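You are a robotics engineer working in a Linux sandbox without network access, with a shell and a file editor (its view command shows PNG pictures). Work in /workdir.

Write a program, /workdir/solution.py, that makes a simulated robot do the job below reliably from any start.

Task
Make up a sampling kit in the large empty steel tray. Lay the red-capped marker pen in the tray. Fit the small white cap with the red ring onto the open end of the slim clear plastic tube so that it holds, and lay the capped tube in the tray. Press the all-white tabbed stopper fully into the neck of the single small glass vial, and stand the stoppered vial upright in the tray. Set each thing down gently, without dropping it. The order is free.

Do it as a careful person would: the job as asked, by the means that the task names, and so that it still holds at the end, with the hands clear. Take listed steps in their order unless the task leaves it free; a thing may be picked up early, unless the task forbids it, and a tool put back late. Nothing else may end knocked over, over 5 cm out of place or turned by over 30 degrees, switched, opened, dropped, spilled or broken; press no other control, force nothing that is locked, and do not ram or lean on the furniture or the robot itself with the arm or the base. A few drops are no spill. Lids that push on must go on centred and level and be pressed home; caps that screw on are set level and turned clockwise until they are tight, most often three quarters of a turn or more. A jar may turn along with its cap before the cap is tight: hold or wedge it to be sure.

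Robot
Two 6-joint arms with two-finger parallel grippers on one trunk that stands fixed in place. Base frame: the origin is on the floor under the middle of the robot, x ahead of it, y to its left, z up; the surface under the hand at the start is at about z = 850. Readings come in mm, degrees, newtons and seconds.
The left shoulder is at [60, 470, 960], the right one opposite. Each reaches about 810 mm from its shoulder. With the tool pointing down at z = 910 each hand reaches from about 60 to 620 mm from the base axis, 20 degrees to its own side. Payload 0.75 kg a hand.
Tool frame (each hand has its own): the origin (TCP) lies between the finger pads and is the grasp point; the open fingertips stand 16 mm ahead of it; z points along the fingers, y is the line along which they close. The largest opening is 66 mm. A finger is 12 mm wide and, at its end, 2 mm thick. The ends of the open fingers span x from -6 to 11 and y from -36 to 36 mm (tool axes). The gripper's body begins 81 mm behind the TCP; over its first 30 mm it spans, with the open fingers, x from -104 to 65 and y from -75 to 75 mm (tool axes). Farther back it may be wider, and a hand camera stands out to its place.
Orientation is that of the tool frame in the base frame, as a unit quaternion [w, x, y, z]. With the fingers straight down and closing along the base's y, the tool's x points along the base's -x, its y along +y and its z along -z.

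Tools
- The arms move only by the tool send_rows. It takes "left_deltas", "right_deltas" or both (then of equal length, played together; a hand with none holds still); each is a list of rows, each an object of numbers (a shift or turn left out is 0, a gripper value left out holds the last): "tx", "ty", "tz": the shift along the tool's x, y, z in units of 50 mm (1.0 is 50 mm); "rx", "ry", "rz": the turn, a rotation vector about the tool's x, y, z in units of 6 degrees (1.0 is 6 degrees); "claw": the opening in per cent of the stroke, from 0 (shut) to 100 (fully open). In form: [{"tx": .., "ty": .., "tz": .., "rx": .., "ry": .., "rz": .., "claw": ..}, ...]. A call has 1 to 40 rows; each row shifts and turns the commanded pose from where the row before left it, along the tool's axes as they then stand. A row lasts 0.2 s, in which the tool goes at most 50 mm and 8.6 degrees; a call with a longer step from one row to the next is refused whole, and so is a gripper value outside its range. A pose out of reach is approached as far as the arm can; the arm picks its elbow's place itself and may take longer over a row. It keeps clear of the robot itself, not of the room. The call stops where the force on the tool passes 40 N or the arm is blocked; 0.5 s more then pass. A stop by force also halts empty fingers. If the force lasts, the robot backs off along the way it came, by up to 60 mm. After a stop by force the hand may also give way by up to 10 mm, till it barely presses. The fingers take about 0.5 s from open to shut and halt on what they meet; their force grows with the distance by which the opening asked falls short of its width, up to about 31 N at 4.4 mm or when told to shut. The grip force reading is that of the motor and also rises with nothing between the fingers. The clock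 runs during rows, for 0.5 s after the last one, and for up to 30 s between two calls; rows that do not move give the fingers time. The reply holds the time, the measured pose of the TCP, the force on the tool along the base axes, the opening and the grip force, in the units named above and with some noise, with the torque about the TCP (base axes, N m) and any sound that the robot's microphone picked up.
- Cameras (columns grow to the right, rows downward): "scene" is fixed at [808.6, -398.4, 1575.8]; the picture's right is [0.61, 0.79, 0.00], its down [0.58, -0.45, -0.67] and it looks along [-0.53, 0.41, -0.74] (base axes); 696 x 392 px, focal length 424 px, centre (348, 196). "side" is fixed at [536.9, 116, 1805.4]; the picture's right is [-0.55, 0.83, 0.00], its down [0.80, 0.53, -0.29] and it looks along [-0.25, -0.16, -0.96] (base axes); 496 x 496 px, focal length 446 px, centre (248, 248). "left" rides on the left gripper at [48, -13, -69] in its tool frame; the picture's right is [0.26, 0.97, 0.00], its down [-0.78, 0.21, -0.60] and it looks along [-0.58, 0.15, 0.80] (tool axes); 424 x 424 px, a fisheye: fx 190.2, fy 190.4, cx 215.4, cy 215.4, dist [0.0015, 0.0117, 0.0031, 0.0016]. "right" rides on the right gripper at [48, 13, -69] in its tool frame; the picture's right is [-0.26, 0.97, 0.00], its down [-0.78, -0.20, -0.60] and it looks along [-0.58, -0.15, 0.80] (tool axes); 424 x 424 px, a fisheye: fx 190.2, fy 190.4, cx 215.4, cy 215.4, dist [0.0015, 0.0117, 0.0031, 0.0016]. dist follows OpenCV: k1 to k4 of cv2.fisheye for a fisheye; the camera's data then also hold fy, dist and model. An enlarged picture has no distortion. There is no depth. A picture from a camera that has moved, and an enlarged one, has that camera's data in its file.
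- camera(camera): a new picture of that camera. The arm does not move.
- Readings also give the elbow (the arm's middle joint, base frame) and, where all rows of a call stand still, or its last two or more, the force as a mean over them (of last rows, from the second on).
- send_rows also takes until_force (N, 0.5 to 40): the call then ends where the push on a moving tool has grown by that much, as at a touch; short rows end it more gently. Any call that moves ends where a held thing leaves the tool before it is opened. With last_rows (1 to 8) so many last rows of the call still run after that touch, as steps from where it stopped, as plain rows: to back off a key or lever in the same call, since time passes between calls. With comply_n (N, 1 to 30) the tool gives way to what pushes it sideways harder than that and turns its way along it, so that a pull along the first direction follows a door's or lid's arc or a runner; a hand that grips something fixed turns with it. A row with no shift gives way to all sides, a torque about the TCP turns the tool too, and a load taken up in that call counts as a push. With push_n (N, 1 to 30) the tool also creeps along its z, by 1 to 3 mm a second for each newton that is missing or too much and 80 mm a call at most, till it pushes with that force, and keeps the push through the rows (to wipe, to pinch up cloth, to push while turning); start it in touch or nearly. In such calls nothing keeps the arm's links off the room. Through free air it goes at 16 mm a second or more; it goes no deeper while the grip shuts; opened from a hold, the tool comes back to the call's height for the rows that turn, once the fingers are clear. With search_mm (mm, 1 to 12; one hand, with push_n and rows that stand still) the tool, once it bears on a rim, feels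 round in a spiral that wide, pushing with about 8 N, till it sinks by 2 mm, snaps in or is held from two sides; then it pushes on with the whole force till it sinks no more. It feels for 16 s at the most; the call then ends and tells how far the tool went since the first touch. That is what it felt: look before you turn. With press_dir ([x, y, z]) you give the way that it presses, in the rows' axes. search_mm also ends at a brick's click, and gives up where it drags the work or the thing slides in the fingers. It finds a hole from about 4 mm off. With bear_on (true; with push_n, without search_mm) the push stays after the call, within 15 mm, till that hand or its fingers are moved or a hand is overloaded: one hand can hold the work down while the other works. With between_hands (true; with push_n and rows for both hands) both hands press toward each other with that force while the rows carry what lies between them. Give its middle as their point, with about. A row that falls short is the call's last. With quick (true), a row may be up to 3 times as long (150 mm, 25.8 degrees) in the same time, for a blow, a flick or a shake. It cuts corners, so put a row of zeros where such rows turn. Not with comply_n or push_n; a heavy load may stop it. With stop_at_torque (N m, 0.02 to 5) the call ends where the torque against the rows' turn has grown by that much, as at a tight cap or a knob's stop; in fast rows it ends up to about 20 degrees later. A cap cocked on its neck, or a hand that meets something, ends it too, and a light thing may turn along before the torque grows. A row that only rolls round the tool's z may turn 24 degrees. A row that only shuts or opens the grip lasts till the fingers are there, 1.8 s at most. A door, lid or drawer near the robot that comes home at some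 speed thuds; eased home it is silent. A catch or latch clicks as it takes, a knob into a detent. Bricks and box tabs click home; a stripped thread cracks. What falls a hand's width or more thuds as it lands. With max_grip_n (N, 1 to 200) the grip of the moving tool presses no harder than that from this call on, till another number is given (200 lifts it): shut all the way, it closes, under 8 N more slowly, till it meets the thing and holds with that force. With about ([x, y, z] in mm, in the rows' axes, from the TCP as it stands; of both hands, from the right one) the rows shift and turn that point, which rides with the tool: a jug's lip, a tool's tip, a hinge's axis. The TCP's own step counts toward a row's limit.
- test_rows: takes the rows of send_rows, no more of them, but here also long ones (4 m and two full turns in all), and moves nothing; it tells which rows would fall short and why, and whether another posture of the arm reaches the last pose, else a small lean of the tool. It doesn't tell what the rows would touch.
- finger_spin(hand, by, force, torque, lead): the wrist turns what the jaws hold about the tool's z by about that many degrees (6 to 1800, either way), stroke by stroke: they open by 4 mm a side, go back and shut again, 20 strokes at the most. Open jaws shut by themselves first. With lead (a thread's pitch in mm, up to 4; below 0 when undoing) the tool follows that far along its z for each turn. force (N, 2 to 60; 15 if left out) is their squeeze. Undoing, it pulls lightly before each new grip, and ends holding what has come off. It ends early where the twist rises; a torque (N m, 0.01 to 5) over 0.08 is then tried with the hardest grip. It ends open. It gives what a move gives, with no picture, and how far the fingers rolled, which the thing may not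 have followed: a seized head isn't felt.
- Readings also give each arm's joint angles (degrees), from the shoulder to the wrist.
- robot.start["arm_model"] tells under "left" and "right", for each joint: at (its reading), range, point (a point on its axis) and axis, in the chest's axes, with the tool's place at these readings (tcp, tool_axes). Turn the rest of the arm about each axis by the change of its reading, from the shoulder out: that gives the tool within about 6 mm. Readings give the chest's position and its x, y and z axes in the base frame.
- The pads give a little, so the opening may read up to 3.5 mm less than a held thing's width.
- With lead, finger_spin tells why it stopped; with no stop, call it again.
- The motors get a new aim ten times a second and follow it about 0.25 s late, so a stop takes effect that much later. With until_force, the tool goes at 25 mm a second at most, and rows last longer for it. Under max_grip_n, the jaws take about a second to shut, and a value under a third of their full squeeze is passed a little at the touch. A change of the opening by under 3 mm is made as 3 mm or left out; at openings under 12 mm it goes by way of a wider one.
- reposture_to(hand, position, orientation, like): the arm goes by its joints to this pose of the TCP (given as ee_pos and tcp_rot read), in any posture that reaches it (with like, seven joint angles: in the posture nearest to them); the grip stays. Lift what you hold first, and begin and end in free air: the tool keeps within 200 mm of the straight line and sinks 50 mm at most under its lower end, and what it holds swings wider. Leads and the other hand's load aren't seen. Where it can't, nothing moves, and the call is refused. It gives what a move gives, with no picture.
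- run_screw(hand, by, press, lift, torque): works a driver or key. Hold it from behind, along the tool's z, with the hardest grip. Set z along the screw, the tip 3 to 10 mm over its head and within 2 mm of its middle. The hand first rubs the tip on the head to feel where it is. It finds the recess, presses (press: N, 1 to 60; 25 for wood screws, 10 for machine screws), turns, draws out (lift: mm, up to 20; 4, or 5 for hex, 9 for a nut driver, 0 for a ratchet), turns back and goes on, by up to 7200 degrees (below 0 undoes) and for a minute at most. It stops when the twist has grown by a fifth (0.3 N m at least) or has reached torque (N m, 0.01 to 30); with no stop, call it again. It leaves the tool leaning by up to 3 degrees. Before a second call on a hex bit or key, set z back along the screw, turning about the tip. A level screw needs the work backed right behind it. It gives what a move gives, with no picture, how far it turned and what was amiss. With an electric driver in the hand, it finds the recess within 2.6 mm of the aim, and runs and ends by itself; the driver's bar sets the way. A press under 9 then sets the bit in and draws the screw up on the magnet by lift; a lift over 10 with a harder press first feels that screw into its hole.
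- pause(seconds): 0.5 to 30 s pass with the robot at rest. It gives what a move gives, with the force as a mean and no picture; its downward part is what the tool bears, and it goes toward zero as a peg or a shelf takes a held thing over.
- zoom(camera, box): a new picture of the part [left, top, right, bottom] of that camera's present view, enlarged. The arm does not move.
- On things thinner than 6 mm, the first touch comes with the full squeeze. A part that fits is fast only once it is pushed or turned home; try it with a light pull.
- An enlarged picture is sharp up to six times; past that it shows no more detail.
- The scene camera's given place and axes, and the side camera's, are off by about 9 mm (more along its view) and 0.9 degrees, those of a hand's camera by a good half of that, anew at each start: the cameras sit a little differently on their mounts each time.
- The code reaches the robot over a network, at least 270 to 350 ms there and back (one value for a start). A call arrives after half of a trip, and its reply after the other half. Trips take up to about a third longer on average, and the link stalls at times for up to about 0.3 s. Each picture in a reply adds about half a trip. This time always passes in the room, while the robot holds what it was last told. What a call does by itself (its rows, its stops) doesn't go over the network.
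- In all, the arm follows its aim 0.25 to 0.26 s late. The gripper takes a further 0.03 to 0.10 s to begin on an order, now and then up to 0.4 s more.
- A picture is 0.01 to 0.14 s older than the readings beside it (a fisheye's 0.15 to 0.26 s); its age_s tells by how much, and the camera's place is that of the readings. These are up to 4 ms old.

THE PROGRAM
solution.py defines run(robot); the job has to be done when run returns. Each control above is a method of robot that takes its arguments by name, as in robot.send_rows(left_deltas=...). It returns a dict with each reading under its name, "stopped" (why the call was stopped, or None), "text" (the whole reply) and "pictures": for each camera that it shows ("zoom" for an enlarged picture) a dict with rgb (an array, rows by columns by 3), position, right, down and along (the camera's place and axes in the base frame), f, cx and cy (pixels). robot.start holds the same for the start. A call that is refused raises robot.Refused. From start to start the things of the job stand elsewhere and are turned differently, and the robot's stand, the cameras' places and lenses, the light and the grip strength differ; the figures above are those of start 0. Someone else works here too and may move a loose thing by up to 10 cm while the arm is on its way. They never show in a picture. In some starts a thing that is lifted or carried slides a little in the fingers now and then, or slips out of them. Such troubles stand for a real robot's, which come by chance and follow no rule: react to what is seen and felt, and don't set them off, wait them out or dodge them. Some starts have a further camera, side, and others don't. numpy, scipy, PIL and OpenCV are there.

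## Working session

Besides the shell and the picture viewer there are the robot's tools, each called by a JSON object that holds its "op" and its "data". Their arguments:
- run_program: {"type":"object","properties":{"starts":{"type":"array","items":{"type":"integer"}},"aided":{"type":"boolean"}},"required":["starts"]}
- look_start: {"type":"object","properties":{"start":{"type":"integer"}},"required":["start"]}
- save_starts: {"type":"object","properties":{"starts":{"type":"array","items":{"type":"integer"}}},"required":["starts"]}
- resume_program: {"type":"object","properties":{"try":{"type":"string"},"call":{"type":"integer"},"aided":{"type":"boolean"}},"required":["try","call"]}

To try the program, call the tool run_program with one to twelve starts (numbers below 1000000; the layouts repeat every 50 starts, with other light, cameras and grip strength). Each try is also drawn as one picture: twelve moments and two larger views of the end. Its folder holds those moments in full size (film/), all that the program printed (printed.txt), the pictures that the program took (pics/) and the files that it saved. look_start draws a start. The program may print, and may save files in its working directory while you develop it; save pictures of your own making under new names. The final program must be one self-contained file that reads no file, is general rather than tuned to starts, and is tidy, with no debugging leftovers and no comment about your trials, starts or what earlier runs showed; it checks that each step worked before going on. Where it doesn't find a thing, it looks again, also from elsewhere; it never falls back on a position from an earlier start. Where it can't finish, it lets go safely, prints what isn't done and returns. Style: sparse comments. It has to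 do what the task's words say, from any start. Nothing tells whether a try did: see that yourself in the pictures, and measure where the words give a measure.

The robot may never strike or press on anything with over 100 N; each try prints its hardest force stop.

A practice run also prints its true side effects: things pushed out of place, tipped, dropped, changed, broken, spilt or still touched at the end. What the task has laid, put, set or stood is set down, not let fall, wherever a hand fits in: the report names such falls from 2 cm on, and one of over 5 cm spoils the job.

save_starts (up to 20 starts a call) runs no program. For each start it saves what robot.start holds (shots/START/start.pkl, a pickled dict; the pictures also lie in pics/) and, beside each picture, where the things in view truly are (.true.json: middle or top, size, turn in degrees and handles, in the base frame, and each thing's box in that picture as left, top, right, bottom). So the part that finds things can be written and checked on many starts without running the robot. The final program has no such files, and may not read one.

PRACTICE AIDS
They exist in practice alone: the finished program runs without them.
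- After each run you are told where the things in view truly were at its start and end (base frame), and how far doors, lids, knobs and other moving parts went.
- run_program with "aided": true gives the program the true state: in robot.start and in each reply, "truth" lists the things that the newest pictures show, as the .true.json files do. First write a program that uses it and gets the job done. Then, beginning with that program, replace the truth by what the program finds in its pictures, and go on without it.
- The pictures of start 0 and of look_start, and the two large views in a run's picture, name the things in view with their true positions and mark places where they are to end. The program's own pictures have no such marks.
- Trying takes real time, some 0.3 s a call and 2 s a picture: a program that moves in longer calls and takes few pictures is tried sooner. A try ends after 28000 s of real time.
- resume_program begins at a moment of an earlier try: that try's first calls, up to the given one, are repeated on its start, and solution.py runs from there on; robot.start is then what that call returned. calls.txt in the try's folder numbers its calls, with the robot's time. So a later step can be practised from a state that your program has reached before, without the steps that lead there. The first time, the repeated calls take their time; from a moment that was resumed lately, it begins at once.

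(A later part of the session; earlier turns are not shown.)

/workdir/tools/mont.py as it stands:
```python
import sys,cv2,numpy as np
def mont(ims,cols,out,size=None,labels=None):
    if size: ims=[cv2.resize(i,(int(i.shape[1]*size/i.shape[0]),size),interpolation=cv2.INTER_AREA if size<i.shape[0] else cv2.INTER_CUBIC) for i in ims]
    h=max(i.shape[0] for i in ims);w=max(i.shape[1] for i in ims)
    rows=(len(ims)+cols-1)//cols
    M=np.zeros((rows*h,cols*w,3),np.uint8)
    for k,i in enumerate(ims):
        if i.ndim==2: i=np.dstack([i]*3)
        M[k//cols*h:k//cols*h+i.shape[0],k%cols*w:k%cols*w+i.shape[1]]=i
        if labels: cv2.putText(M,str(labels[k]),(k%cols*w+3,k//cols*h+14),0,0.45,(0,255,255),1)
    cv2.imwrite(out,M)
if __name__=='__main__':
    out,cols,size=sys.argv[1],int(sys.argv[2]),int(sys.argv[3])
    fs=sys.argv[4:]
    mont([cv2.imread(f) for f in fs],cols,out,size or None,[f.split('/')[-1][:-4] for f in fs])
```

```bash
cd /workdir; cat src/50_calibration* src/60_things*
```

```text
# Calibration: the fingertips tell where a hand's camera sits, and looks at the tray tell the joints' errors.

CORNERS = np.array([(x, y, 20.5, 0) for x in (-100, 100) for y in (-60, 60)])


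def learn_fingers(arm):
    view, shape = View(arm.view(arm.hand[:3, 3], 52).data, arm.mount), finger_outline(arm.width)
    guesses = pose(grid(range(-12, 13, 8), range(-12, 13, 8), range(-18, 19, 3)))
    score, place = best_fit(view, shape, [p for _, p in sweep(view, shape, guesses, 8, 0.7)[:6]],
                            [10] * 3 + [0.05] * 3, (10, 8, 6, 4, 3, 2))
    if score > 0.6:
        arm.mount = pose(-place[:3, 3]) @ arm.mount
    return score > 0.6


class Calibration:
    def __init__(self, arms, tray):
        self.arms, self.tray, self.seen = arms, tray, []
        self.doubt = np.concatenate([Arm.DOUBT, Arm.DOUBT, [20, 20, 2]])
        self.errors, self.spread = np.zeros(27), np.diag(self.doubt ** 2)
        self.solve()

    def tray_at(self, errors):
        return shifted(self.tray @ pose(axes=yawed(errors[26])), [*errors[24:26], 0])

    def relative(self, arm, joints, errors):
        """The tray in the camera's frame."""
        own = errors[:24].reshape(2, 12)[self.arms.index(arm)]
        return inverse(arm.hand_at(joints, own) @ arm.mount) @ self.tray_at(errors)

    @staticmethod
    def offsets(relative, reference):
        """How far apart the corners show, in units of a sighting's scatter."""
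        corners, others = placed(relative, CORNERS)[..., :3], placed(reference, CORNERS)[..., :3]
        distance = np.linalg.norm(others, axis=-1, keepdims=True)
        return ((unit(corners) - unit(others)) * distance / (0.6 + distance / 400)).reshape(-1, 12)

    def postures(self, arm, count=6000):
        """Joint angles from which the whole tray shows well."""
        place = RANDOM.uniform([220, -330, BENCH + 110], [560, 330, BENCH + 230], (count, 3))
        axes = turn(RANDOM.uniform(-50, 50, (count, 3)) * [1, 1, 0]) @ yawed(RANDOM.uniform(-180, 180, count)) @ DOWN
        hands = pose(place, axes)
        joints, balls = arm.joints_for(hands), placed(hands, hand_balls(STROKE))
        sight = (hands @ arm.mount)[:, :3, 3] - self.tray[:3, 3]
        joints = joints[arm.chain.allows(joints, 8) & ((balls[..., 2] - balls[..., 3]).min(1) > BENCH + 100)
                        & ((balls[..., 0] + balls[..., 3]).max(1) < 590)
                        & (unit(sight)[:, 2] > 0.6) & (np.linalg.norm(sight, axis=1) < 400)]
        corners = placed(self.relative(arm, joints, self.errors), CORNERS * [1.1, 1.1, 1, 1])[..., :3]
        hidden = behind_fingers(apply(arm.mount, corners), arm.mount[:3, 3], STROKE)
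        return joints[np.all((unit(corners)[..., 2] > 0.6) & (unit(corners)[..., 1] < 0.5) & ~hidden, 1)]

    def next_posture(self, arm):
        joints = self.postures(arm)
        relative = self.relative(arm, joints, self.errors)
        slopes = np.stack([10 * self.offsets(self.relative(arm, joints, self.errors + 0.1 * step), relative)
                           for step in np.eye(27)], -1)
        gain = np.linalg.slogdet(np.eye(12) + slopes @ self.spread @ np.swapaxes(slopes, 1, 2))[1]
        return joints[np.argmax(gain + RANDOM.uniform(0, 0.5, len(gain)))]

    def sight(self, arm, joints, picture, count):
        view = View(picture, np.eye(4), lambda p: behind_fingers(apply(arm.mount, p), arm.mount[:3, 3], STROKE))
        guesses = [self.relative(arm, joints, errors)
                   for errors in RANDOM.multivariate_normal(self.errors, 2 * self.spread, count)]
        found = [place for _, place in sweep(view, TRAY, guesses, 40, 2, level=False)[:8]]
        score, place = best_fit(view, TRAY, found, [15] * 3 + [6] * 3, (5, 4, 3, 3, 2, 2, 1.5))
        return [(arm, joints, place)] if score > 0.5 else []

    def misses(self, errors):
        return np.vstack([self.offsets(self.relative(arm, joints, errors), place) for arm, joints, place in self.seen])

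    def solve(self):
        def residuals(errors):
            off = self.misses(errors)
            return np.append(off / (1 + (off ** 2).sum(1, keepdims=True) / 30) ** 0.25, errors / self.doubt)

        if self.seen:
            result = least_squares(residuals, self.errors)
            self.errors, self.spread = result.x, inverse(result.jac.T @ result.jac)
        for arm, errors in zip(self.arms, self.errors[:24].reshape(2, 12)):
            arm.errors = errors

    def run(self):
        """Whether both arms' sightings agree on one tray."""
        pictures = []
        for arm in self.arms:
            for _ in range(10):
                if sum(entry[0] is arm for entry in self.seen) < 7:
                    arm.travel(arm.hand_at(self.next_posture(arm)), 100)
                    picture = arm.view().data
                    pictures.append((arm, arm.joints, picture))
                    self.seen += self.sight(*pictures[-1], 200)
                    self.solve()
            arm.park()
        self.seen = [entry for taken in pictures for entry in self.sight(*taken, 10)]
        self.solve()
        agreed = [entry[0] for entry in self.seen] and np.linalg.norm(self.misses(self.errors), axis=1) < 5
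        return all(sum(entry[0] is arm and good for entry, good in zip(self.seen, agreed)) >= 6 for arm in self.arms)


# Where the things are, and how they can be held.

SPINS = pose(axes=yawed(np.arange(0, 360, 12)))
REGION = grid([170, 680], [-400, 400], [BENCH])
SEEN = 0.45


def grips(heights, pitches, depth):
    """Hand poses in a thing's frame: the fingertips pass a point of its axis by depth, at a pitch to that axis."""
    height, pitch = grid(heights, [*pitches, *(-p for p in pitches if p)]).T
    return pose(np.outer(height, UP), turn(np.outer(pitch, [0, 1, 0])) @ DOWN) @ along(depth)


def resting(height, pitch=0, middle=0):
    return pose([0, 0, BENCH + height], turn([0, pitch, 0])) @ along(-middle)


class Thing:
    """Its place is None while it is held or lost. A thing that takes a part has a second shape, with the part on."""

    def __init__(self, name, shapes, rests=(), width=None, holds=None, spins=SPINS):
        self.name, self.shapes, self.rests, self.width, self.grips, self.spins = name, shapes, rests, width, holds, spins
        self.place, self.joined, self.pressed, self.set_down = None, False, False, False

    @property
    def shape(self):
        return self.shapes[self.joined]

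    @property
    def middle(self):
        return apply(self.place, self.shape.middle)

    @property
    def upright(self):
        return self.place[2, 2] > 0.9

    @property
    def rest(self):
        return min(self.rests, key=lambda rest: abs(rest[2, 2] - self.place[2, 2]))

    def grounded(self, place):
        """The place, brought to the height of the thing's rest."""
        return shifted(place, apply(self.rest - place, self.shape.middle) * UP) if self.rests else place

    def settle(self, place):
        """Takes this place, tilted as in the nearest of the thing's rests."""
        self.place, axis = place, place[:3, 2]
        if self.rests:
            level = unit([*axis[:2], 0]) * abs(self.rest[0, 2]) + self.rest[2, 2] * UP
            self.place = spun(place, turn_between(axis, level), self.middle)

    def candidates(self, view, rests, taken, count=3):
        """The likeliest places of the thing in a wide view."""
        shape, large = self.shape.from_afar, self.shape.radius > 40
        cell = min(100 if large else 60, (view.eye[2] - BENCH) / 6)
        spots = grid(np.arange(160 + cell / 2, 680, cell), np.arange(-400 + cell / 2, 400, cell), [0])
        turned = [pose(axes=yawed(yaw)) @ rest for rest in rests
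                  for yaw in range(0, 360, 5 if large else 360 if abs(rest[2, 2]) > 0.99 else 20)]
        found = []
        for _, place in sweep(view, shape, shifted(np.array(turned), spots[:, None]).reshape(-1, 4, 4), cell,
                              2.2 if large else 1, taken=taken)[:200]:
            middle = apply(place, shape.middle)
            if len(found) < count and all(np.linalg.norm(middle - apply(p, shape.middle)) > 20 for p in found):
                found.append(place)
        return [fit(view, shape, place, [5, 5, 0.01, 0.01, 0.01, 4], (4, 3, 2)) for place in found]

    def match(self, view, shape, place, doubt, taken=()):
        cell, heights = (24, [0]) if doubt > 12 else (12, [-3, 0, 3])
        steps = cell * np.arange(-round(doubt / cell), round(doubt / cell) + 1)
        yaws = [0] if self.upright and shape.radius < 40 else np.linspace(-1, 1, 9) * min(doubt / 2, 12)
        expected = self.grounded(place)
        guesses = np.array([spun(expected, yawed(yaw), apply(expected, shape.middle)) for yaw in yaws])
        guesses = shifted(guesses, grid(steps, steps, heights)[:, None]).reshape(-1, 4, 4)
        found = sweep(view, shape, guesses, cell, cell / 24 + shape.radius / 120, taken=taken)
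        return best_fit(view, shape, [place, *(guess for _, guess in found[:10])],
                        [doubt, doubt, 2, 0.5, 0.5, 4 + min(doubt / 4, 8)], expected=expected)

    def locate(self, view, doubt, taken=()):
        """Support and pose of the best match within doubt mm of the thing's place."""
        near = self.match(view, self.shape, self.place, min(doubt, 12))
        if doubt <= 12:
            return near
        far = self.match(view, self.shape, self.match(view, self.shape, self.place, doubt, taken)[1], 8)
        return far if far[0] > near[0] + 0.05 else near

    def recognise(self, view):
        """Settles the thing where the view shows it, with or without its part, and gives the support."""
        found = [self.match(view, shape, self.place, 8) for shape in self.shapes]
        joined = bool(np.argmax([score + 0.1 * (k == self.joined) for k, (score, _) in enumerate(found)]))
        score, place = found[joined]
        if score > SEEN:
            self.joined, self.pressed = joined, self.pressed and joined
            self.settle(place)
        return score


def find_tab(view, stopper):
    """The stopper's pose, turned about its axis to where the tab shows."""
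    return max(stopper @ pose(axes=yawed(np.arange(0, 360, 3))), key=lambda place: support(view, TAB, place))


def things_of_the_job():
    across, above = (45, 60, 75, 90, 105, 120, 135), (0, 12, 24, 36, 48, 90)
    return [Thing('tray', [TRAY], [resting(0)], holds=grips([20], (0, 20, 40), 0)),
            Thing('marker', [MARKER], [resting(9, 90)], 18, grips((-42, -20, 0, 40), across, 4.5)),
            Thing('cap', [CAP], [resting(0), resting(8.5, 87, 14), resting(28, 180)], 18,
                  grips([19.5], (*above, 132, 144), 3)),
            Thing('vial', [VIAL, STOPPERED], [resting(0), resting(12, 90, 22)], 24,
                  grips([25], (0, 15, 30, 40, 50, 90), 6)),
            Thing('stopper', [STOPPER], [resting(0), resting(8, 73, 6)], 20, grips([13], above, 3),
                  SPINS[abs(SPINS[:, 0, 0]) > 0.8]),
            Thing('tube', [TUBE, CAPPED], [resting(9.6, 89, -52)], 17.7, grips((-70, -46, -22), across, 4.5))]
```

```bash
cd /workdir; cat src/70_handling*
```

```text
# Finding, taking and setting down.

GAP = 13


class Bench:
    def __init__(self, robot):
        self.robot, self.things, self.calibrated, self.last_overview = robot, things_of_the_job(), False, None
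        self.tray, self.marker, self.cap, self.vial, self.stopper, self.tube = self.things
        self.arms = self.left, self.right = [Arm(robot, side, self.things) for side in ('left', 'right')]

    def overview(self, camera):
        for arm in self.arms:
            arm.park()
        self.last_overview = View(mosaic(self.robot, camera, REGION))
        return self.last_overview

    def calibrate(self):
        for arm in self.arms:
            if not learn_fingers(arm):
                arm.travel(shifted(arm.hand, [0, 60 * np.sign(arm.chain.shoulder[1]), 0]))
                if not learn_fingers(arm):
                    raise Trouble(f'the {arm.side} camera does not show the fingers')
        calibration = Calibration(self.arms, self.tray.candidates(self.overview('scene'), self.tray.rests, ())[0])
        if not calibration.run():
            raise Trouble('the looks at the tray do not agree')
        self.tray.place, self.calibrated = calibration.tray_at(calibration.errors), True

    def lost(self):
        parts = [self.cap] * self.tube.joined + [self.stopper] * self.vial.joined
        return [thing for thing in self.things if thing.place is None and thing not in parts]

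    def survey(self):
        """Has a close look at every thing, and searches for those that are not where they were."""
        self.last_overview = None
        for thing in self.things:
            if thing.place is not None and not self.inspect(thing):
                thing.place = None
        while lost := self.lost():
            self.search(lost[0])

    def wide_views(self):
        if self.last_overview:
            yield self.last_overview
        for camera in ('scene', 'side'):
            if camera in self.robot.start['pictures']:
                yield self.overview(camera)
        for x, y in grid([280, 430], [-230, -70, 70, 230]):
            arm = self.arms[int(y < 0)]
            hands = pose([x, y, BENCH + 130]) @ SPINS[:, None] @ grips([0], (15, 30), 0)
            costs = arm.effort(hands, STROKE)
            self.clear_for(arm)
            arm.travel(hands.reshape(-1, 4, 4)[costs.argmin()])
            yield arm.view()

    def search(self, thing):
        thing.set_down = thing.pressed = False
        for view in self.wide_views():
            taken = [ball for other in self.things if other.place is not None
                     for ball in placed(other.locate(view, 36)[1], other.shape.balls)]
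            for places in zip(*(thing.candidates(view, [rest], taken) for rest in thing.rests)):
                for thing.place in places:
                    if self.inspect(thing):
                        return
                    thing.place = None
        raise Trouble(f'the {thing.name} is not to be seen')

    def look(self, arm, thing, doubt):
        """The view in which the thing was found again, if it was."""
        if thing is self.tray:
            view, doubt = arm.view(), 96
        else:
            view = arm.view(thing.middle, thing.shape.radius + doubt)
        score, place = thing.locate(view, doubt)
        if score > SEEN:
            thing.settle(place)
            return view

    def confirm(self, arm, thing, doubt):
        before, view = thing.middle, self.look(arm, thing, doubt)
        if not view or np.linalg.norm(thing.middle - before) > doubt + 15:
            raise Trouble(f'the {thing.name} is not where it was')
        return view

    def clear_for(self, arm):
        for other in self.arms:
            if other is not arm:
                other.park()

    def inspect(self, thing):
        """Whether a close look finds the thing near its place."""
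        radius, central = thing.shape.radius, abs(thing.grips[:, 2, 3] - thing.shape.middle[2]) < 15
        hands = (thing.place @ SPINS[:, None] @ thing.grips[central] @ along(-50 - radius / 2)).reshape(-1, 4, 4)
        costs = np.array([arm.effort(hands, STROKE, thing) for arm in self.arms])
        if not np.isfinite(costs.min()):
            return False
        side, best = np.unravel_index(costs.argmin(), costs.shape)
        arm = self.arms[side]
        self.clear_for(arm)
        arm.travel(hands[best])
        arm.open(STROKE)
        if thing is self.tray:
            return bool(self.look(arm, thing, 0))
        thing.settle(thing.locate(arm.view(thing.middle, radius + 48), 48, arm.obstacles(thing))[1])
        view = arm.view(thing.middle, radius + 6)
        if thing.recognise(view) < SEEN or self.room(thing, thing.place) < -6:
            return False
        if thing is self.stopper:
            thing.place = find_tab(view, thing.place)
        return True

    def room(self, thing, places):
        """How far the thing would be from all others at each place."""
        balls = placed(places, thing.shape.balls)
        return np.min([(other.shape.distance(apply(inverse(other.place), balls[..., :3])) - balls[..., 3]).min(-1)
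                       for other in self.things if other is not thing and other.place is not None], 0)

    def places(self, thing, rest, frame, low, high, wish=16):
        """Free resting places at random in a box of a frame, with their cost for lack of the wished room."""
        spots = RANDOM.uniform(low, high, (4000, 2))
        places = frame @ pose(np.pad(spots, ((0, 0), (0, 1))), yawed(RANDOM.uniform(0, 360, 4000))) @ rest
        room = self.room(thing, places)
        return places[room > 5], 7 * (1 - room[room > 5] / wish).clip(0) ** 2

    def over_tray(self, thing, places, margin):
        centres = apply(inverse(self.tray.place), placed(places, thing.shape.balls)[..., :3])
        return np.all(abs(centres[..., :2]) < np.add([98, 58], margin), (-1, -2))

    def tray_places(self, thing):
        frame = pose([*self.tray.place[:2, 3], 1], yawed(heading(self.tray.place[:3, 0])))
        places, costs = (v[:150] for v in self.places(thing, thing.rests[0], frame, [-85, -45], [85, 45]))
        if thing.shape.radius > 40:
            middles = apply(inverse(self.tray.place), (places @ [*thing.shape.middle, 1])[:, :3])
            costs += ((places[:, :3, 2] @ frame[:3, 1]) / 0.4) ** 2 + ((18 - abs(middles[:, 1])).clip(0) / 14) ** 2
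        return places, costs

    def bench_places(self, thing, rest, sides=(-140, 140), wish=16):
        places, costs = self.places(thing, rest, np.eye(4), [275, sides[0]], [420, sides[1]], wish)
        outside = ~self.over_tray(thing, places, 5)
        return places[outside][:80], costs[outside][:80]

    def plan(self, thing, goals, arms, strain=None, toll=1):
        """The cost, the arm, its grip unless it holds the thing, its next stop, and whether this stop is a goal.

        Where no good grip leads to a goal, the thing is set down on the way and taken anew, for a toll.
        """
        holder = next((arm for arm in self.arms if arm.load is thing), None)
        holds = thing.grips if holder is None else np.concatenate([thing.grips, [inverse(holder.held)]])
        off_middle = ((holds[:, 2, 3] - thing.shape.middle[2]) / 70) ** 2

        def efforts(arm, places, costs, spins=SPINS, strains=off_middle):
            hands = places[:, None, None] @ spins[:, None] @ holds
            return arm.effort(hands, thing.width + GAP, thing) + costs[:, None, None] + strains, hands

        def options(stops, direct):
            for arm, (costs, hands) in stops.items():
                if holder is None:
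                    spins = thing.spins if thing.upright else SPINS
                    taking = efforts(arm, thing.grounded(thing.place)[None], np.zeros(1), spins)[0][0]
                    spin, k = np.unravel_index((taking + costs.min((0, 1))).argmin(), taking.shape)
                    cost, grip = taking[spin, k], spins[spin] @ holds[k]
                else:
                    cost, grip, k = 0 if arm is holder else np.inf, None, -1
                stop = np.unravel_index(costs[..., k].argmin(), costs.shape[:2])
                yield cost + costs[(*stop, k)], arm, grip, hands[(*stop, k)], direct

        ends = {arm: efforts(arm, *goals, strains=strain(holds) if strain else off_middle) for arm in arms}
        best = min(options(ends, True), key=lambda option: option[0])
        for rest in thing.rests[:2]:
            if best[0] > (3 + toll if rest is thing.rests[0] else 1000):
                spots = self.bench_places(thing, rest)
                relays = {arm: efforts(arm, *spots) for arm in self.arms if arm.load in (None, thing)}
                onward = np.min([(relays[arm][0] + ends[arm][0].min((0, 1))).min((1, 2)) for arm in arms], 0) + toll
                relays = {arm: (costs + onward[:, None, None], hands) for arm, (costs, hands) in relays.items()}
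                best = min(best, *options(relays, False), key=lambda option: option[0])
        return best

    def see_held(self, arm):
        """Finds how the load lies between the fingers, also where it has slid."""
        thing, shape = arm.load, arm.load.shape
        if arm.width < thing.width - 6:
            raise Trouble(f'the {thing.name} is not in the hand')
        picture = arm.view(apply(arm.hand @ arm.held, shape.middle), shape.radius + 8).data
        view = View(picture, arm.mount, lambda points: behind_fingers(points, arm.mount[:3, 3], thing.width))

        def match(held, reach, expected=None):
            guesses = [spun(shifted(held, [x, 0, z]), turn([0, pitch, 0]), np.array([0, 0, -4]))
                       for x, z, pitch in grid(*(np.arange(-n, n + 1, step) for n, step in zip(reach, (4, 3, 3))))]
            found = sweep(view, shape, guesses, 6, 0.5 + shape.radius / 120, level=False)
            return best_fit(view, shape, [held, *(place for _, place in found[:12])], [2, 1, 2, 2, 2.5, 2],
                            expected=expected)

        near, far = match(arm.held, (4, 3, 12), arm.held), match(arm.held, (16, 9, 36))
        shown = len(outline(view, shape, far[1])[0]) / len(outline(view, shape, arm.held)[0])
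        score, held = far if far[0] * min(shown + 0.2, 1) > max(near[0] + 0.1, SEEN) else near
        if score > max(support(view, shape, arm.held) + 0.02, 0.35):
            arm.held = held

    def take(self, arm, thing, grip):
        self.clear_for(arm)
        arm.open(thing.width + GAP)
        arm.travel(thing.place @ grip @ along(-45), 55)
        self.confirm(arm, thing, 10)
        arm.reach(thing.place @ grip @ along(-22), within=2.5)
        self.confirm(arm, thing, 5)
        arm.reach(thing.place @ grip, within=1.5, step=8)
        arm.open(0)
        held = inverse(arm.hand) @ thing.place
        arm.load, arm.held = thing, shifted(held, [0, -apply(held, grip[2, 3] * UP)[1], 0])
        thing.place, thing.set_down = None, False
        arm.reach(shifted(arm.hand, 14 * UP), step=7)
        self.see_held(arm)

    def release(self, arm):
        arm.open(arm.load.width + GAP)
        arm.load = None
        arm.reach(arm.hand @ along(-45), step=10)

    def lower(self, arm, place):
        """Brings the load, which hangs over this place, down till it touches."""
        middle = arm.load.shape.middle
        self.see_held(arm)
        arm.reach(shifted(place @ inverse(arm.held), 7 * UP), within=2.5)
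        if not 1 < arm.sink(apply(arm.held, middle), apply(place, middle) - 12 * UP, 5) < 18:
            raise Trouble(f'the {arm.load.name} did not touch down where it should')

    def put(self, arm, hand):
        thing, place = arm.load, hand @ arm.held
        self.clear_for(arm)
        arm.travel(shifted(hand, 30 * UP), 30)
        if self.over_tray(thing, place, 0):
            in_tray = inverse(self.tray.place) @ place
            self.confirm(arm, self.tray, 6)
            place[:2, 3] = (self.tray.place @ in_tray)[:2, 3]
        self.lower(arm, place)
        thing.settle(arm.hand @ arm.held)
        thing.set_down = True
        self.release(arm)
        self.confirm(arm, thing, 12)

    def fetch(self, thing, goals, arms, strain=None, wait=False):
        """Gets the thing into a hand that can bring it to a goal, or with wait only to where one can take it."""
        for toll in (1, 1, 3, 3, 9, 9, 27, 27):
            cost, arm, grip, stop, direct = self.plan(thing, goals, arms, strain, toll)
            if not np.isfinite(cost):
                break
            if direct and (grip is None or wait):
                return arm, stop
            if grip is None:
                self.put(arm, stop)
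            else:
                self.take(arm, thing, grip)
        raise Trouble(f'no way to move the {thing.name}')
```

```bash
cd /workdir; cat src/80_job*; cat tools/harness.py; cat tools/build.py
```

```text
# The job.

def near_mouth(holds):
    """Favours a level hand on the standing tube, close under its mouth."""
    return ((holds[:, 2, 3] + 23) / 8) ** 2 + ((holds[:, 2, 2] + 0.26) / 0.13) ** 2 - 3


def from_above(holds):
    return ((1 + holds[:, 2, 2]) / 0.1) ** 2


class Job(Bench):
    def stowed(self, thing):
        return (thing.set_down and thing.place is not None and self.over_tray(thing, thing.place, 0)
                and abs(thing.place[2, 2] - thing.rests[0][2, 2]) < 0.2)

    def stow(self, thing):
        self.put(*self.fetch(thing, self.tray_places(thing), self.arms))

    def entries(self, arm, hand, host, mouth):
        """Tries again and again to bring the part into the host's mouth, and yields each time that it is in."""
        def over(height):
            axes = (hand @ arm.held)[:3, :3]
            return pose(apply(host.place, mouth * UP) + height * UP,
                        turn_between(axes[:, 2], host.place[:3, 2]) @ axes) @ inverse(arm.held)

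        arm.travel(over(25), 30)
        for _ in range(5):
            for height, doubt in ((22, 10), (7, 4)):
                arm.reach(over(height), within=2.5, step=5)
                self.see_held(arm)
                self.confirm(arm, host, doubt)
            if arm.sink(arm.held[:3, 3], apply(host.place, (mouth - 6.5) * UP), 6) < 3:
                yield
            arm.reach(shifted(arm.hand, 12 * UP), step=4)
        raise Trouble(f'the {arm.load.name} does not go in')

    def access(self, arm, part, places, seat):
        """How awkward it is for the arm to fit the part to a host at each place."""
        hands = places[:, None, None] @ SPINS[:, None] @ along(seat) @ part.grips
        return (arm.effort(hands, part.width + GAP, part, self.tube, self.vial) + from_above(part.grips)).min((1, 2))

    def stands(self, fitter):
        places, costs = self.bench_places(self.tube, resting(0, 0, -104))
        return places, costs + self.access(fitter, self.cap, places, CAP_SEAT)

    def meeting(self, holder, fitter):
        """Where to stand the tube, and the poses of both hands there."""
        places, costs = self.stands(fitter)
        stands = (places[:, None] @ SPINS).reshape(-1, 4, 4)
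        costs = holder.effort(stands @ inverse(holder.held), self.tube.width) + costs.repeat(len(SPINS))
        options = []
        for k in costs.argsort()[:60]:
            hold, hands = stands[k] @ inverse(holder.held), stands[k] @ along(CAP_SEAT) @ SPINS @ inverse(fitter.held)
            fitter.beside = placed(hold, hand_balls(self.tube.width))
            efforts = fitter.effort(hands, self.cap.width + GAP)
            options.append((costs[k] + efforts.min(), stands[k], hold, hands[efforts.argmin()]))
        cost, *poses = min(options, key=lambda option: option[0])
        if not np.isfinite(cost):
            raise Trouble('the hands cannot meet')
        return poses

    def cap_tube(self):
        """One hand stands the tube on its tip, the other presses the cap in till it snaps."""
        cap, tube = self.cap, self.tube
        roles = []
        for holder, fitter in (self.arms, self.arms[::-1]):
            places, costs = self.stands(fitter)
            seats = places @ along(CAP_SEAT), costs
            cost = self.plan(tube, (places, costs), [holder], near_mouth)[0] + self.plan(cap, seats, [fitter], from_above)[0]
            roles.append((cost, holder, fitter, seats))
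        _, holder, fitter, seats = min(roles, key=lambda role: role[0])
        self.fetch(tube, self.stands(fitter), [holder], near_mouth, wait=True)
        self.fetch(cap, seats, [fitter], from_above)
        self.fetch(tube, self.stands(fitter), [holder], near_mouth)
        stand, hold, hand = self.meeting(holder, fitter)
        holder.travel(shifted(hold, 30 * UP), 30)
        self.lower(holder, stand)
        mouth = Thing('mouth', [MOUTH])
        mouth.place = holder.hand @ holder.held
        fitter.beside = np.vstack([placed(holder.hand, hand_balls(tube.width)), placed(mouth.place, TUBE.balls)])
        fitter.heard = ''
        for _ in self.entries(fitter, hand, mouth, 0):
            fitter.sink(fitter.held[:3, 3], apply(mouth.place, (CAP_SEAT - 6) * UP), 22)
            if 'snap' in fitter.heard:
                break
        tube.joined = True
        self.release(fitter)
        self.part_hands()

    def vial_at_hand(self, limit):
        """The arm that gets at the vial's neck best. The vial is moved if even that is more awkward than the limit."""
        def access(places):
            return np.array([self.access(arm, self.stopper, places, STOPPER_SEAT) for arm in self.arms])

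        vial = self.vial
        if not vial.upright or access(vial.place[None]).min() > limit:
            places, costs = self.bench_places(vial, vial.rests[0])
            self.put(*self.fetch(vial, (places, costs + 3 * access(places).min(0)), self.arms))
        return self.arms[access(vial.place[None]).argmin()]

    def stopper_vial(self):
        self.vial_at_hand(1)
        seats = (self.vial.place @ along(LIP + 20))[None], np.zeros(1)
        arm, hand = self.fetch(self.stopper, seats, self.arms, from_above)
        next(self.entries(arm, hand, self.vial, LIP))
        self.vial.joined = True
        self.release(arm)

    def press_stopper(self):
        """With a fingertip on either side of the tab."""
        def handiest(hands):
            return hands[arm.effort(hands, 11, vial).argmin()]

        vial, arm = self.vial, self.vial_at_hand(2.5)
        self.clear_for(arm)
        hand = handiest(vial.place @ along(LIP) @ SPINS @ pose(axes=DOWN))
        for _ in range(3):
            arm.open(vial.width + GAP)
            for _ in range(2):
                arm.travel(shifted(hand, 28 * UP))
                seat = find_tab(self.confirm(arm, vial, 8), vial.place @ along(STOPPER_SEAT))
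                hand = handiest(seat @ pose([-1, 0, 13.7], yawed([0, 180]) @ DOWN))
            arm.open(11)
            arm.reach(shifted(hand, 10 * UP), within=1.5, step=5)
            proud = arm.sink(np.zeros(3), hand[:3, 3] - 6 * UP, 12) - 6
            arm.reach(shifted(arm.hand, 30 * UP), step=6)
            if abs(proud) < 2.5:
                vial.pressed = True
                return
        raise Trouble('the stopper is not home')

    def part_hands(self):
        max(self.arms, key=lambda arm: arm.hand[2, 3]).park()
        for arm in self.arms:
            arm.beside = np.zeros((1, 4))

    def empty_hands(self):
        """Sets down what is still held, well away from the rest."""
        for arm in self.arms:
            arm.send([{}] * 2)
            if arm.load and arm.width < arm.load.width - 6:
                arm.load = None
        if any(arm.load for arm in self.arms):
            self.part_hands()
        for arm in self.arms:
            if arm.load:
                self.put(*self.fetch(arm.load, self.bench_places(arm.load, arm.load.rests[0], (-340, 250), 130), [arm]))

    def let_go(self):
        """Lowers what is still held till it touches, and opens the fingers."""
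        for arm in self.arms:
            if arm.load:
                arm.park()
                lowest = placed(arm.hand @ arm.held, arm.load.shape.balls) @ [0, 0, 1, -1]
                arm.reach(shifted(arm.hand, (BENCH + 10 - lowest.min()) * UP))
                if arm.sink(np.zeros(3), arm.hand[:3, 3] - 40 * UP, 5) > 1:
                    self.release(arm)

    def left_to_do(self):
        marker, tube, vial = self.marker, self.tube, self.vial
        steps = [('lay the marker in the tray', self.stowed(marker), lambda: self.stow(marker)),
                 ('cap the tube', tube.joined, self.cap_tube),
                 ('lay the tube in the tray', self.stowed(tube), lambda: self.stow(tube)),
                 ('put the stopper in the vial', vial.joined, self.stopper_vial),
                 ('press the stopper home', vial.pressed, self.press_stopper),
                 ('stand the vial in the tray', self.stowed(vial), lambda: self.stow(vial))]
        return {name: action for name, done, action in steps if not done}

    def work(self):
        self.empty_hands()
        if not self.calibrated:
            self.calibrate()
        self.survey()
        for _ in range(12):
            if not (steps := self.left_to_do()):
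                return [arm.park() for arm in self.arms]
            next(iter(steps.values()))()
            if not self.left_to_do():
                self.survey()
        raise Trouble('the steps do not hold')


def run(robot):
    job = Job(robot)
    for _ in range(8):
        try:
            job.work()
            return print('The kit is made up.')
        except (Trouble, robot.Refused) as trouble:
            print(f'Starting over: {trouble}.')
            say('TROUBLE',trouble)
    try:
        job.let_go()
    except (Trouble, robot.Refused) as trouble:
        print(f'Could not let go: {trouble}.')
    print('Not done:', '; '.join(job.left_to_do()) or 'the last check')


# ---- dev harness ----
import pickle,time,traceback
FULL={'mouth':'plastic reservoir tube','marker':'marker pen','tube':'plastic reservoir tube','cap':'red-ringed cap','stopper':'white tabbed stopper','vial':'empty glass vial','tray':'steel instrument tray'}
class Log:
    def __init__(s,robot):
        s.r=robot; s.start=robot.start; s.Refused=robot.Refused; s.log=[]; s.tag=None; s.truth={}; s.t=0; s.extra=[]
        s.add('start',{},robot.start)
    def add(s,n,k,r):
        d={a:b for a,b in r.items() if a!='pictures'}
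        d['pics']={c:{a:b for a,b in p.items() if a!='rgb'} for c,p in r.get('pictures',{}).items()}
        s.t=r.get('t',s.t)
        for t in r.get('truth') or []:
            if 'centre' in t: s.truth[t['name']]=t
        s.log.append((n,k,d,s.tag))
        if r.get('stopped'): say('STOP',r['stopped'])
        for a in r:
            if a=='heard': say('SOUND',r[a])
    def __getattr__(s,n):
        if n.startswith('__'): raise AttributeError(n)
        def f(**k):
            r=getattr(s.r,n)(**k); s.add(n,k,r); return r
        return f
    def __reduce__(s): return (_getlog,())
    def save(s): pickle.dump(s.log,open('log.pkl','wb')); pickle.dump(s.extra,open('extra.pkl','wb'))
LOG=None
def _getlog(): return LOG
def say(*a):
    with open('diag.txt','a') as f: print('#%d t%.0f'%(len(LOG.log)-1,LOG.t) if LOG else '',*a,file=f)
def record(kind,**k): LOG.extra.append(dict(kind=kind,call=len(LOG.log)-1,**k))
def err(thing,place):
    t=LOG.truth.get(FULL[thing.name])
    if not t or place is None: return ''
    m={'mouth':-52,'marker':0,'tube':-52,'cap':14,'stopper':10,'vial':22.4,'tray':11}[thing.name]
    return '%s tilt %.1f/%d'%((apply(place,[0,0,m])-t['centre']).round(1),angle(place[:3,2],UP),t['tilt'])
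def wrap(cls,name):
    def deco(f):
        old=getattr(cls,name); setattr(cls,name,lambda *a,**k:f(old,*a,**k))
    return deco
_best=best_fit; FITS=[]
def best_fit(view,shape,*a,**k):
    r=_best(view,shape,*a,**k); FITS.append(r); del FITS[:-6]; return r
_view=Arm.view; CUR=[None]
def _v(s,*a,**k): CUR[0]=s; return _view(s,*a,**k)
Arm.view=_v
def note_look(tag,thing,prior,sc,p,a):
    arm=CUR[0]
    say('look',arm.side[0],thing.name,tag,'%.2f'%sc,'moved',(apply(p,thing.shape.middle)-apply(prior,thing.shape.middle)).round(1),'err',err(thing,p))
    record('look',name=thing.name,side=arm.side,hand=arm.hand,mount=arm.mount,width=arm.width,prior=prior,place=p,score=sc,args=a,truth=LOG.truth.get(FULL[thing.name]),shape=[n for n,v in globals().items() if v is thing.shape][0],held=arm.held if arm.load else None)
@wrap(Thing,'locate')
def _(old,s,view,doubt,*a):
    r=old(s,view,doubt,*a)
    if doubt!=36: note_look('(%d)'%doubt,s,s.place,*r,(doubt,))
    return r
@wrap(Thing,'recognise')
def _(old,s,view):
    prior=s.place; j=s.joined; r=old(s,view); F=FITS[-len(s.shapes):]
    note_look('(rec'+''.join(':%.2f'%f[0] for f in F).replace('0.','.')+')',s,prior,r,[f for f in F if f[0]==r][0][1],('rec',))
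    if j!=s.joined: say('JOINED',s.name,s.joined)
    return r
@wrap(Bench,'search')
def _(old,s,thing): say('search',thing.name); return old(s,thing)
@wrap(Bench,'see_held')
def _(old,s,arm,*a,**k):
    prior=arm.held; thing=arm.load; r=old(s,arm,*a,**k); near,far=FITS[-2:]; sc,p=far if arm.held is far[1] else near
    say('held',arm.side[0],thing.name,'w%.1f'%arm.width,'far%.2f'%far[0],'%.2f'%sc,'moved',(apply(p,thing.shape.middle)-apply(prior,thing.shape.middle)).round(1),turn_of(p[:3,:3]@prior[:3,:3].T).round(1),'err',err(thing,arm.hand@p),'FAR'*(p is far[1]),'kept'*(arm.held is prior))
    record('held',name=thing.name,side=arm.side,hand=arm.hand,mount=arm.mount,width=arm.width,prior=prior,place=p,score=sc,truth=LOG.truth.get(FULL[thing.name]),shape=[n for n,v in globals().items() if v is thing.shape][0]); return r
_fingers=learn_fingers
def learn_fingers(arm):
    r=_fingers(arm); say('fingers',arm.side,'%.2f'%FITS[-1][0],FITS[-1][1][:3,3]); return r
@wrap(Calibration,'run')
def _(old,s):
    r=old(s); say('cal',r,len(s.seen),np.linalg.norm(s.misses(s.errors),axis=1).round(1),s.errors[24:]); return r
@wrap(Arm,'reach')
def _(old,s,goal,*a,**k):
    n=len(LOG.log); old(s,goal,*a,**k); record('reach',side=s.side,n=len(LOG.log)-n,off=s.hand[:3,3]-goal[:3,3],q=s.joints,k=k)
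@wrap(Bench,'plan')
def _(old,s,thing,*a,**k):
    r=old(s,thing,*a,**k); d=lambda h: h is not None and '%s tilt %.0f'%(h[:3,3].round(),angle(h[:3,2],-UP))
    say('plan',thing.name,'%.1f'%r[0],r[1].side,r[2] is not None and d(thing.place@r[2]),'->',d(r[3]),r[4]); return r
@wrap(Arm,'sink')
def _(old,s,point,goal,force):
    n=len(LOG.extra); r=old(s,point,goal,force); E=[e for e in LOG.extra[n:] if e['kind']=='sink']
    say('sink',s.side[0],force,'left %.1f'%r,'n',len(E),'miss',E[-1]['miss'][:2],'max %.1f'%max(np.linalg.norm(e['miss'][:2]) for e in E[len(E)//2:]),'push %.1f'%E[-1]['push'],E[-1]['force'].round(1)); return r
@wrap(Job,'meeting')
def _(old,s,holder,fitter):
    r=old(s,holder,fitter); say('meeting',holder.side,r[0][:3,3],'tilt %.0f'%angle(r[1][:3,2],-UP),'cam up' if r[1][2,0]>0 else 'cam down',holder.joints_for(r[1]).round(),fitter.joints_for(r[2]).round()); return r
@wrap(Job,'left_to_do')
def _(old,s):
    r=old(s); k=6-len(r)
    if getattr(s,'_k',None)!=k: s._k=k; say('STEP',list(r)[:1]); checkpoint(freeze(s),str(k))
    return r
def checkpoint(state,name):
    pickle.dump(state,open(f'state_{name}.pkl','wb')); say('CHECKPOINT',name)
def freeze(b):
    return dict(things={t.name:t.place for t in b.things},joined={t.name:t.joined for t in b.things},down={t.name:t.set_down for t in b.things},pressed={t.name:t.pressed for t in b.things},start={k:v for k,v in b.robot.start.items()},truth=LOG.truth,
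        arms=[dict(errors=a.errors,mount=a.mount,held=a.held,load=a.load and a.load.name,joints=a.joints,width=a.width,beside=a.beside) for a in b.arms])
def thaw(cls,robot,file):
    d=pickle.load(open(file,'rb')); robot.start=d['start']; b=cls(robot); b.calibrated=True; LOG.truth={**d['truth'],**LOG.truth}
    for t in b.things: t.place=d['things'].get(t.name); t.joined=d.get('joined',{}).get(t.name,False); t.set_down=d.get('down',{}).get(t.name,False); t.pressed=d.get('pressed',{}).get(t.name,False)
    for a,s in zip(b.arms,d['arms']): a.__dict__.update(s); a.load=s['load'] and getattr(b,s['load'])
    return b
np.set_printoptions(precision=2,suppress=True,linewidth=200)
_run=run
def run(robot):
    global LOG
    robot=LOG=Log(robot)
    try: _run(robot)
    except Exception: say(traceback.format_exc()); raise
    finally: robot.save(); say('end; cpu %.0f'%time.process_time())
import sys,glob
args=[a for a in sys.argv[1:] if not a.startswith('-')]
fs=sorted(glob.glob('/workdir/src/*.py'))+args
if '--final' not in sys.argv: fs.append('/workdir/tools/harness.py')
s=''.join(open(f).read() for f in fs)
import re
if '--final' in sys.argv: s=re.sub(r'(?m)^ *(say|record)\(.*\n','',s)
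compile(s,'solution.py','exec'); open('/workdir/solution.py','w').write(s); print(len(s.splitlines()),'lines')
```

```bash
cd /workdir; cat tools/t10.py; cat tools/dev.py; cat tools/d.py; ls runs | tail -5; ls runs/030*
```

```text
from dev import *
run='../runs/030_start6'
M=list(extras([run],'look','mouth')); H=list(extras([run],'held','cap'))
ims=[draw(view_of(e),[(MOUTH,e['place'])],s=1.1) for e in M[:4]]+[draw(view_of(e),[(CAP,e['place'])],s=1.1) for e in H[:4]]
C=sorted([e for e in extras(glob.glob('../runs/029*')+glob.glob('../runs/030*'),'look','tube') if e['shape']=='CAPPED'],key=lambda e:e['score'])
print([(e['run'][-10:],e['call'],round(e['score'],2)) for e in C[:6]])
ims+=[draw(view_of(e),[(CAPPED,e['place'])],s=1.1) for e in C[:4]]
cv2.imwrite('../v/a.png',np.vstack([np.hstack(ims[i:i+4]) for i in (0,4,8)]))
import sys,glob,json,pickle,time; sys.path.insert(0,'/workdir/tools')
import os
for _f in sorted(glob.glob('/workdir/src/*.py')): exec(compile(open(_f).read(),_f,'exec'),globals())
from mont import mont
np.set_printoptions(precision=2,suppress=True,linewidth=200)
def load(f):
    p=json.load(open(f[:-4]+'.json')); p={k:(np.array(v) if isinstance(v,list) else v) for k,v in p.items()}
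    p['rgb']=cv2.imread(f)[:,:,::-1].copy(); return p
def stretch(im):
    lo,hi=np.percentile(im,[0.5,99.8]); return np.clip((im.astype(float)-lo)/(hi-lo)*255,0,255).astype(np.uint8)
def draw(view,items,s=2,crop=None,hidden=None):
    im=cv2.resize(stretch(view.data['rgb'][:,:,::-1]),None,fx=s,fy=s,interpolation=cv2.INTER_CUBIC); allp=[]
    for k,(shape,place) in enumerate(items):
        px=outline(view,shape,place)[1]; allp.append(px)
        for p in px:
            if abs(p).max()<5000: cv2.circle(im,tuple(int(round(x*16)) for x in ((p+.5)*s-.5)),18,[(0,255,0),(0,255,255),(255,0,255),(255,255,0)][k%4],-1,cv2.LINE_AA,4)
    if crop is not None:
        p=np.vstack(allp)*s; c=(p.min(0)+p.max(0))/2; w=(p.max(0)-p.min(0)).max()/2*(1+crop)
        im=cv2.getRectSubPix(im,(int(2*w),int(2*w)),tuple(c))
    return im
def true_things(r):
    return {t['name']:t for t in r['truth'] if 'centre' in t}
LIE=turn([0,90,0])
def true_pose(t):
    n=t['name']; c=np.array(t['centre'],float)
    if 'marker' in n: return pose(c,yawed(t['yaw'])@LIE)
    if 'tube' in n: R=yawed(t['yaw']-90)@turn([0,89,0]); return pose(c+52*R[:,2],R)
    c[2]=t['foot_top_z'][0]; return pose(c,yawed(t['yaw']))
NAMES={'marker pen':MARKER,'plastic reservoir tube':TUBE,'red-ringed cap':CAP,'white tabbed stopper':STOPPER,'empty glass vial':VIAL,'steel instrument tray':TRAY}
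def quat_R(q): return Rotation.from_quat([q[1],q[2],q[3],q[0]]).as_matrix()
def run_pics(run):
    "(log index, file) for each picture"
    L=pickle.load(open(f'{run}/log.pkl','rb')); fs=sorted(f for f in glob.glob(f'{run}/pics/*.png') if not os.path.basename(f).startswith('000'))
    idx=[i for i,l in enumerate(L) if i and l[2]['pics']]
    fs=fs[len(fs)-len(idx):]
    return L,list(zip(idx,fs))
class Replay:
    "serves the scene tiles of a run"
    def __init__(s,run,first=0):
        L,P=run_pics(run); s.L=L
        s.tiles=[f for i,f in P if i>=first and L[i][0]=='zoom' and L[i][1]['camera']=='scene']
        s.start={'pictures':{'scene':load(f'{run}/pics/000_scene.png')}}; s.k=0
    def zoom(s,**k):
        s.k+=1; return {'pictures':{'zoom':load(s.tiles[s.k-1])}}
SHORT=dict(zip(NAMES,('marker','tube','cap','stopper','vial','tray')))
def extras(runs,kind,name=None):
    for run in runs:
        L,P=run_pics(run); P=dict(P)
        for e in pickle.load(open(run+'/extra.pkl','rb')):
            if e['kind']==kind and name in (None,e.get('name')):
                e['run']=run; e['file']=P.get(e['call']); yield e
def view_of(e,file=None):
    pic=load(file or e['file']); eye=e['mount'][:3,3]; back=inverse(e['hand']); w=e['width']
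    if e['kind']=='held': return View(pic,e['mount'],lambda p:behind_fingers(p,eye,w+2))
    return View(pic,e['hand']@e['mount'],lambda p:behind_fingers(apply(back,p),eye,w))
import sys,re,glob
# brief diag
for run in [r for a in sys.argv[1:] for r in sorted(glob.glob('/workdir/runs/'+a+'*'))]:
    print('==',run[14:]); out=[]
    for l in open(run+'/diag.txt'):
        l=l.rstrip(); w=l.split()
        if not l.startswith('#'): print(l); continue
        k=w[2]
        if k in('look','held'):
            sc=float(re.search(r' (\d\.\d\d) moved',l).group(1)); m=re.search(r'err \[(.*?)\] tilt ([\d.]+)/(\d+)',l)
            mv=re.search(r'moved \[(.*?)\]',l); mv=max(abs(float(x)) for x in mv.group(1).split()) if mv else 0
            bad=sc<.44 or (k=='held' and mv>2.5) or 'FAR' in l or (m and max(abs(float(x)) for x in m.group(1).split())>15)
            if bad: print(re.sub(r' +',' ',l))
        elif k=='sink':
            if w[4] in('6','22','12'): print(' '.join(w[:1]+w[2:9]))
        elif k=='plan':
            if 'inf' in l: print(l)
        elif k=='CHECKPOINT' or (k=='fingers' and float(w[4])>.75) or (k=='search' and not out): pass
        elif k=='STEP': out.append(1); print(w[0],w[1],l[l.index('['):][:22],end=' ')
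        elif k=='cal': print(' '.join(w[:5]),'max',max(float(x) for x in re.search(r'\[(.*?)\]',l).group(1).split()))
        else: print(re.sub(r' +',' ',l))
029_start5
030_start5
030_start6
030_start7
030_start8
runs/030_start5:
calls.txt
diag.txt
extra.pkl
film
film.png
log.pkl
pics
printed.txt
solution.py
state_0.pkl
state_1.pkl
state_2.pkl
state_3.pkl
state_4.pkl
state_5.pkl
state_6.pkl

runs/030_start6:
calls.txt
diag.txt
extra.pkl
film
film.png
log.pkl
pics
printed.txt
solution.py
state_0.pkl
state_1.pkl
state_2.pkl
state_3.pkl
state_4.pkl
state_5.pkl
state_6.pkl

runs/030_start7:
calls.txt
diag.txt
extra.pkl
film
film.png
log.pkl
pics
printed.txt
solution.py
state_0.pkl
state_1.pkl
state_2.pkl
state_3.pkl
state_4.pkl
state_5.pkl
state_6.pkl

runs/030_start8:
calls.txt
diag.txt
extra.pkl
film
film.png
log.pkl
pics
printed.txt
solution.py
state_0.pkl
state_1.pkl
state_2.pkl
state_3.pkl
state_4.pkl
state_5.pkl
state_6.pkl
```

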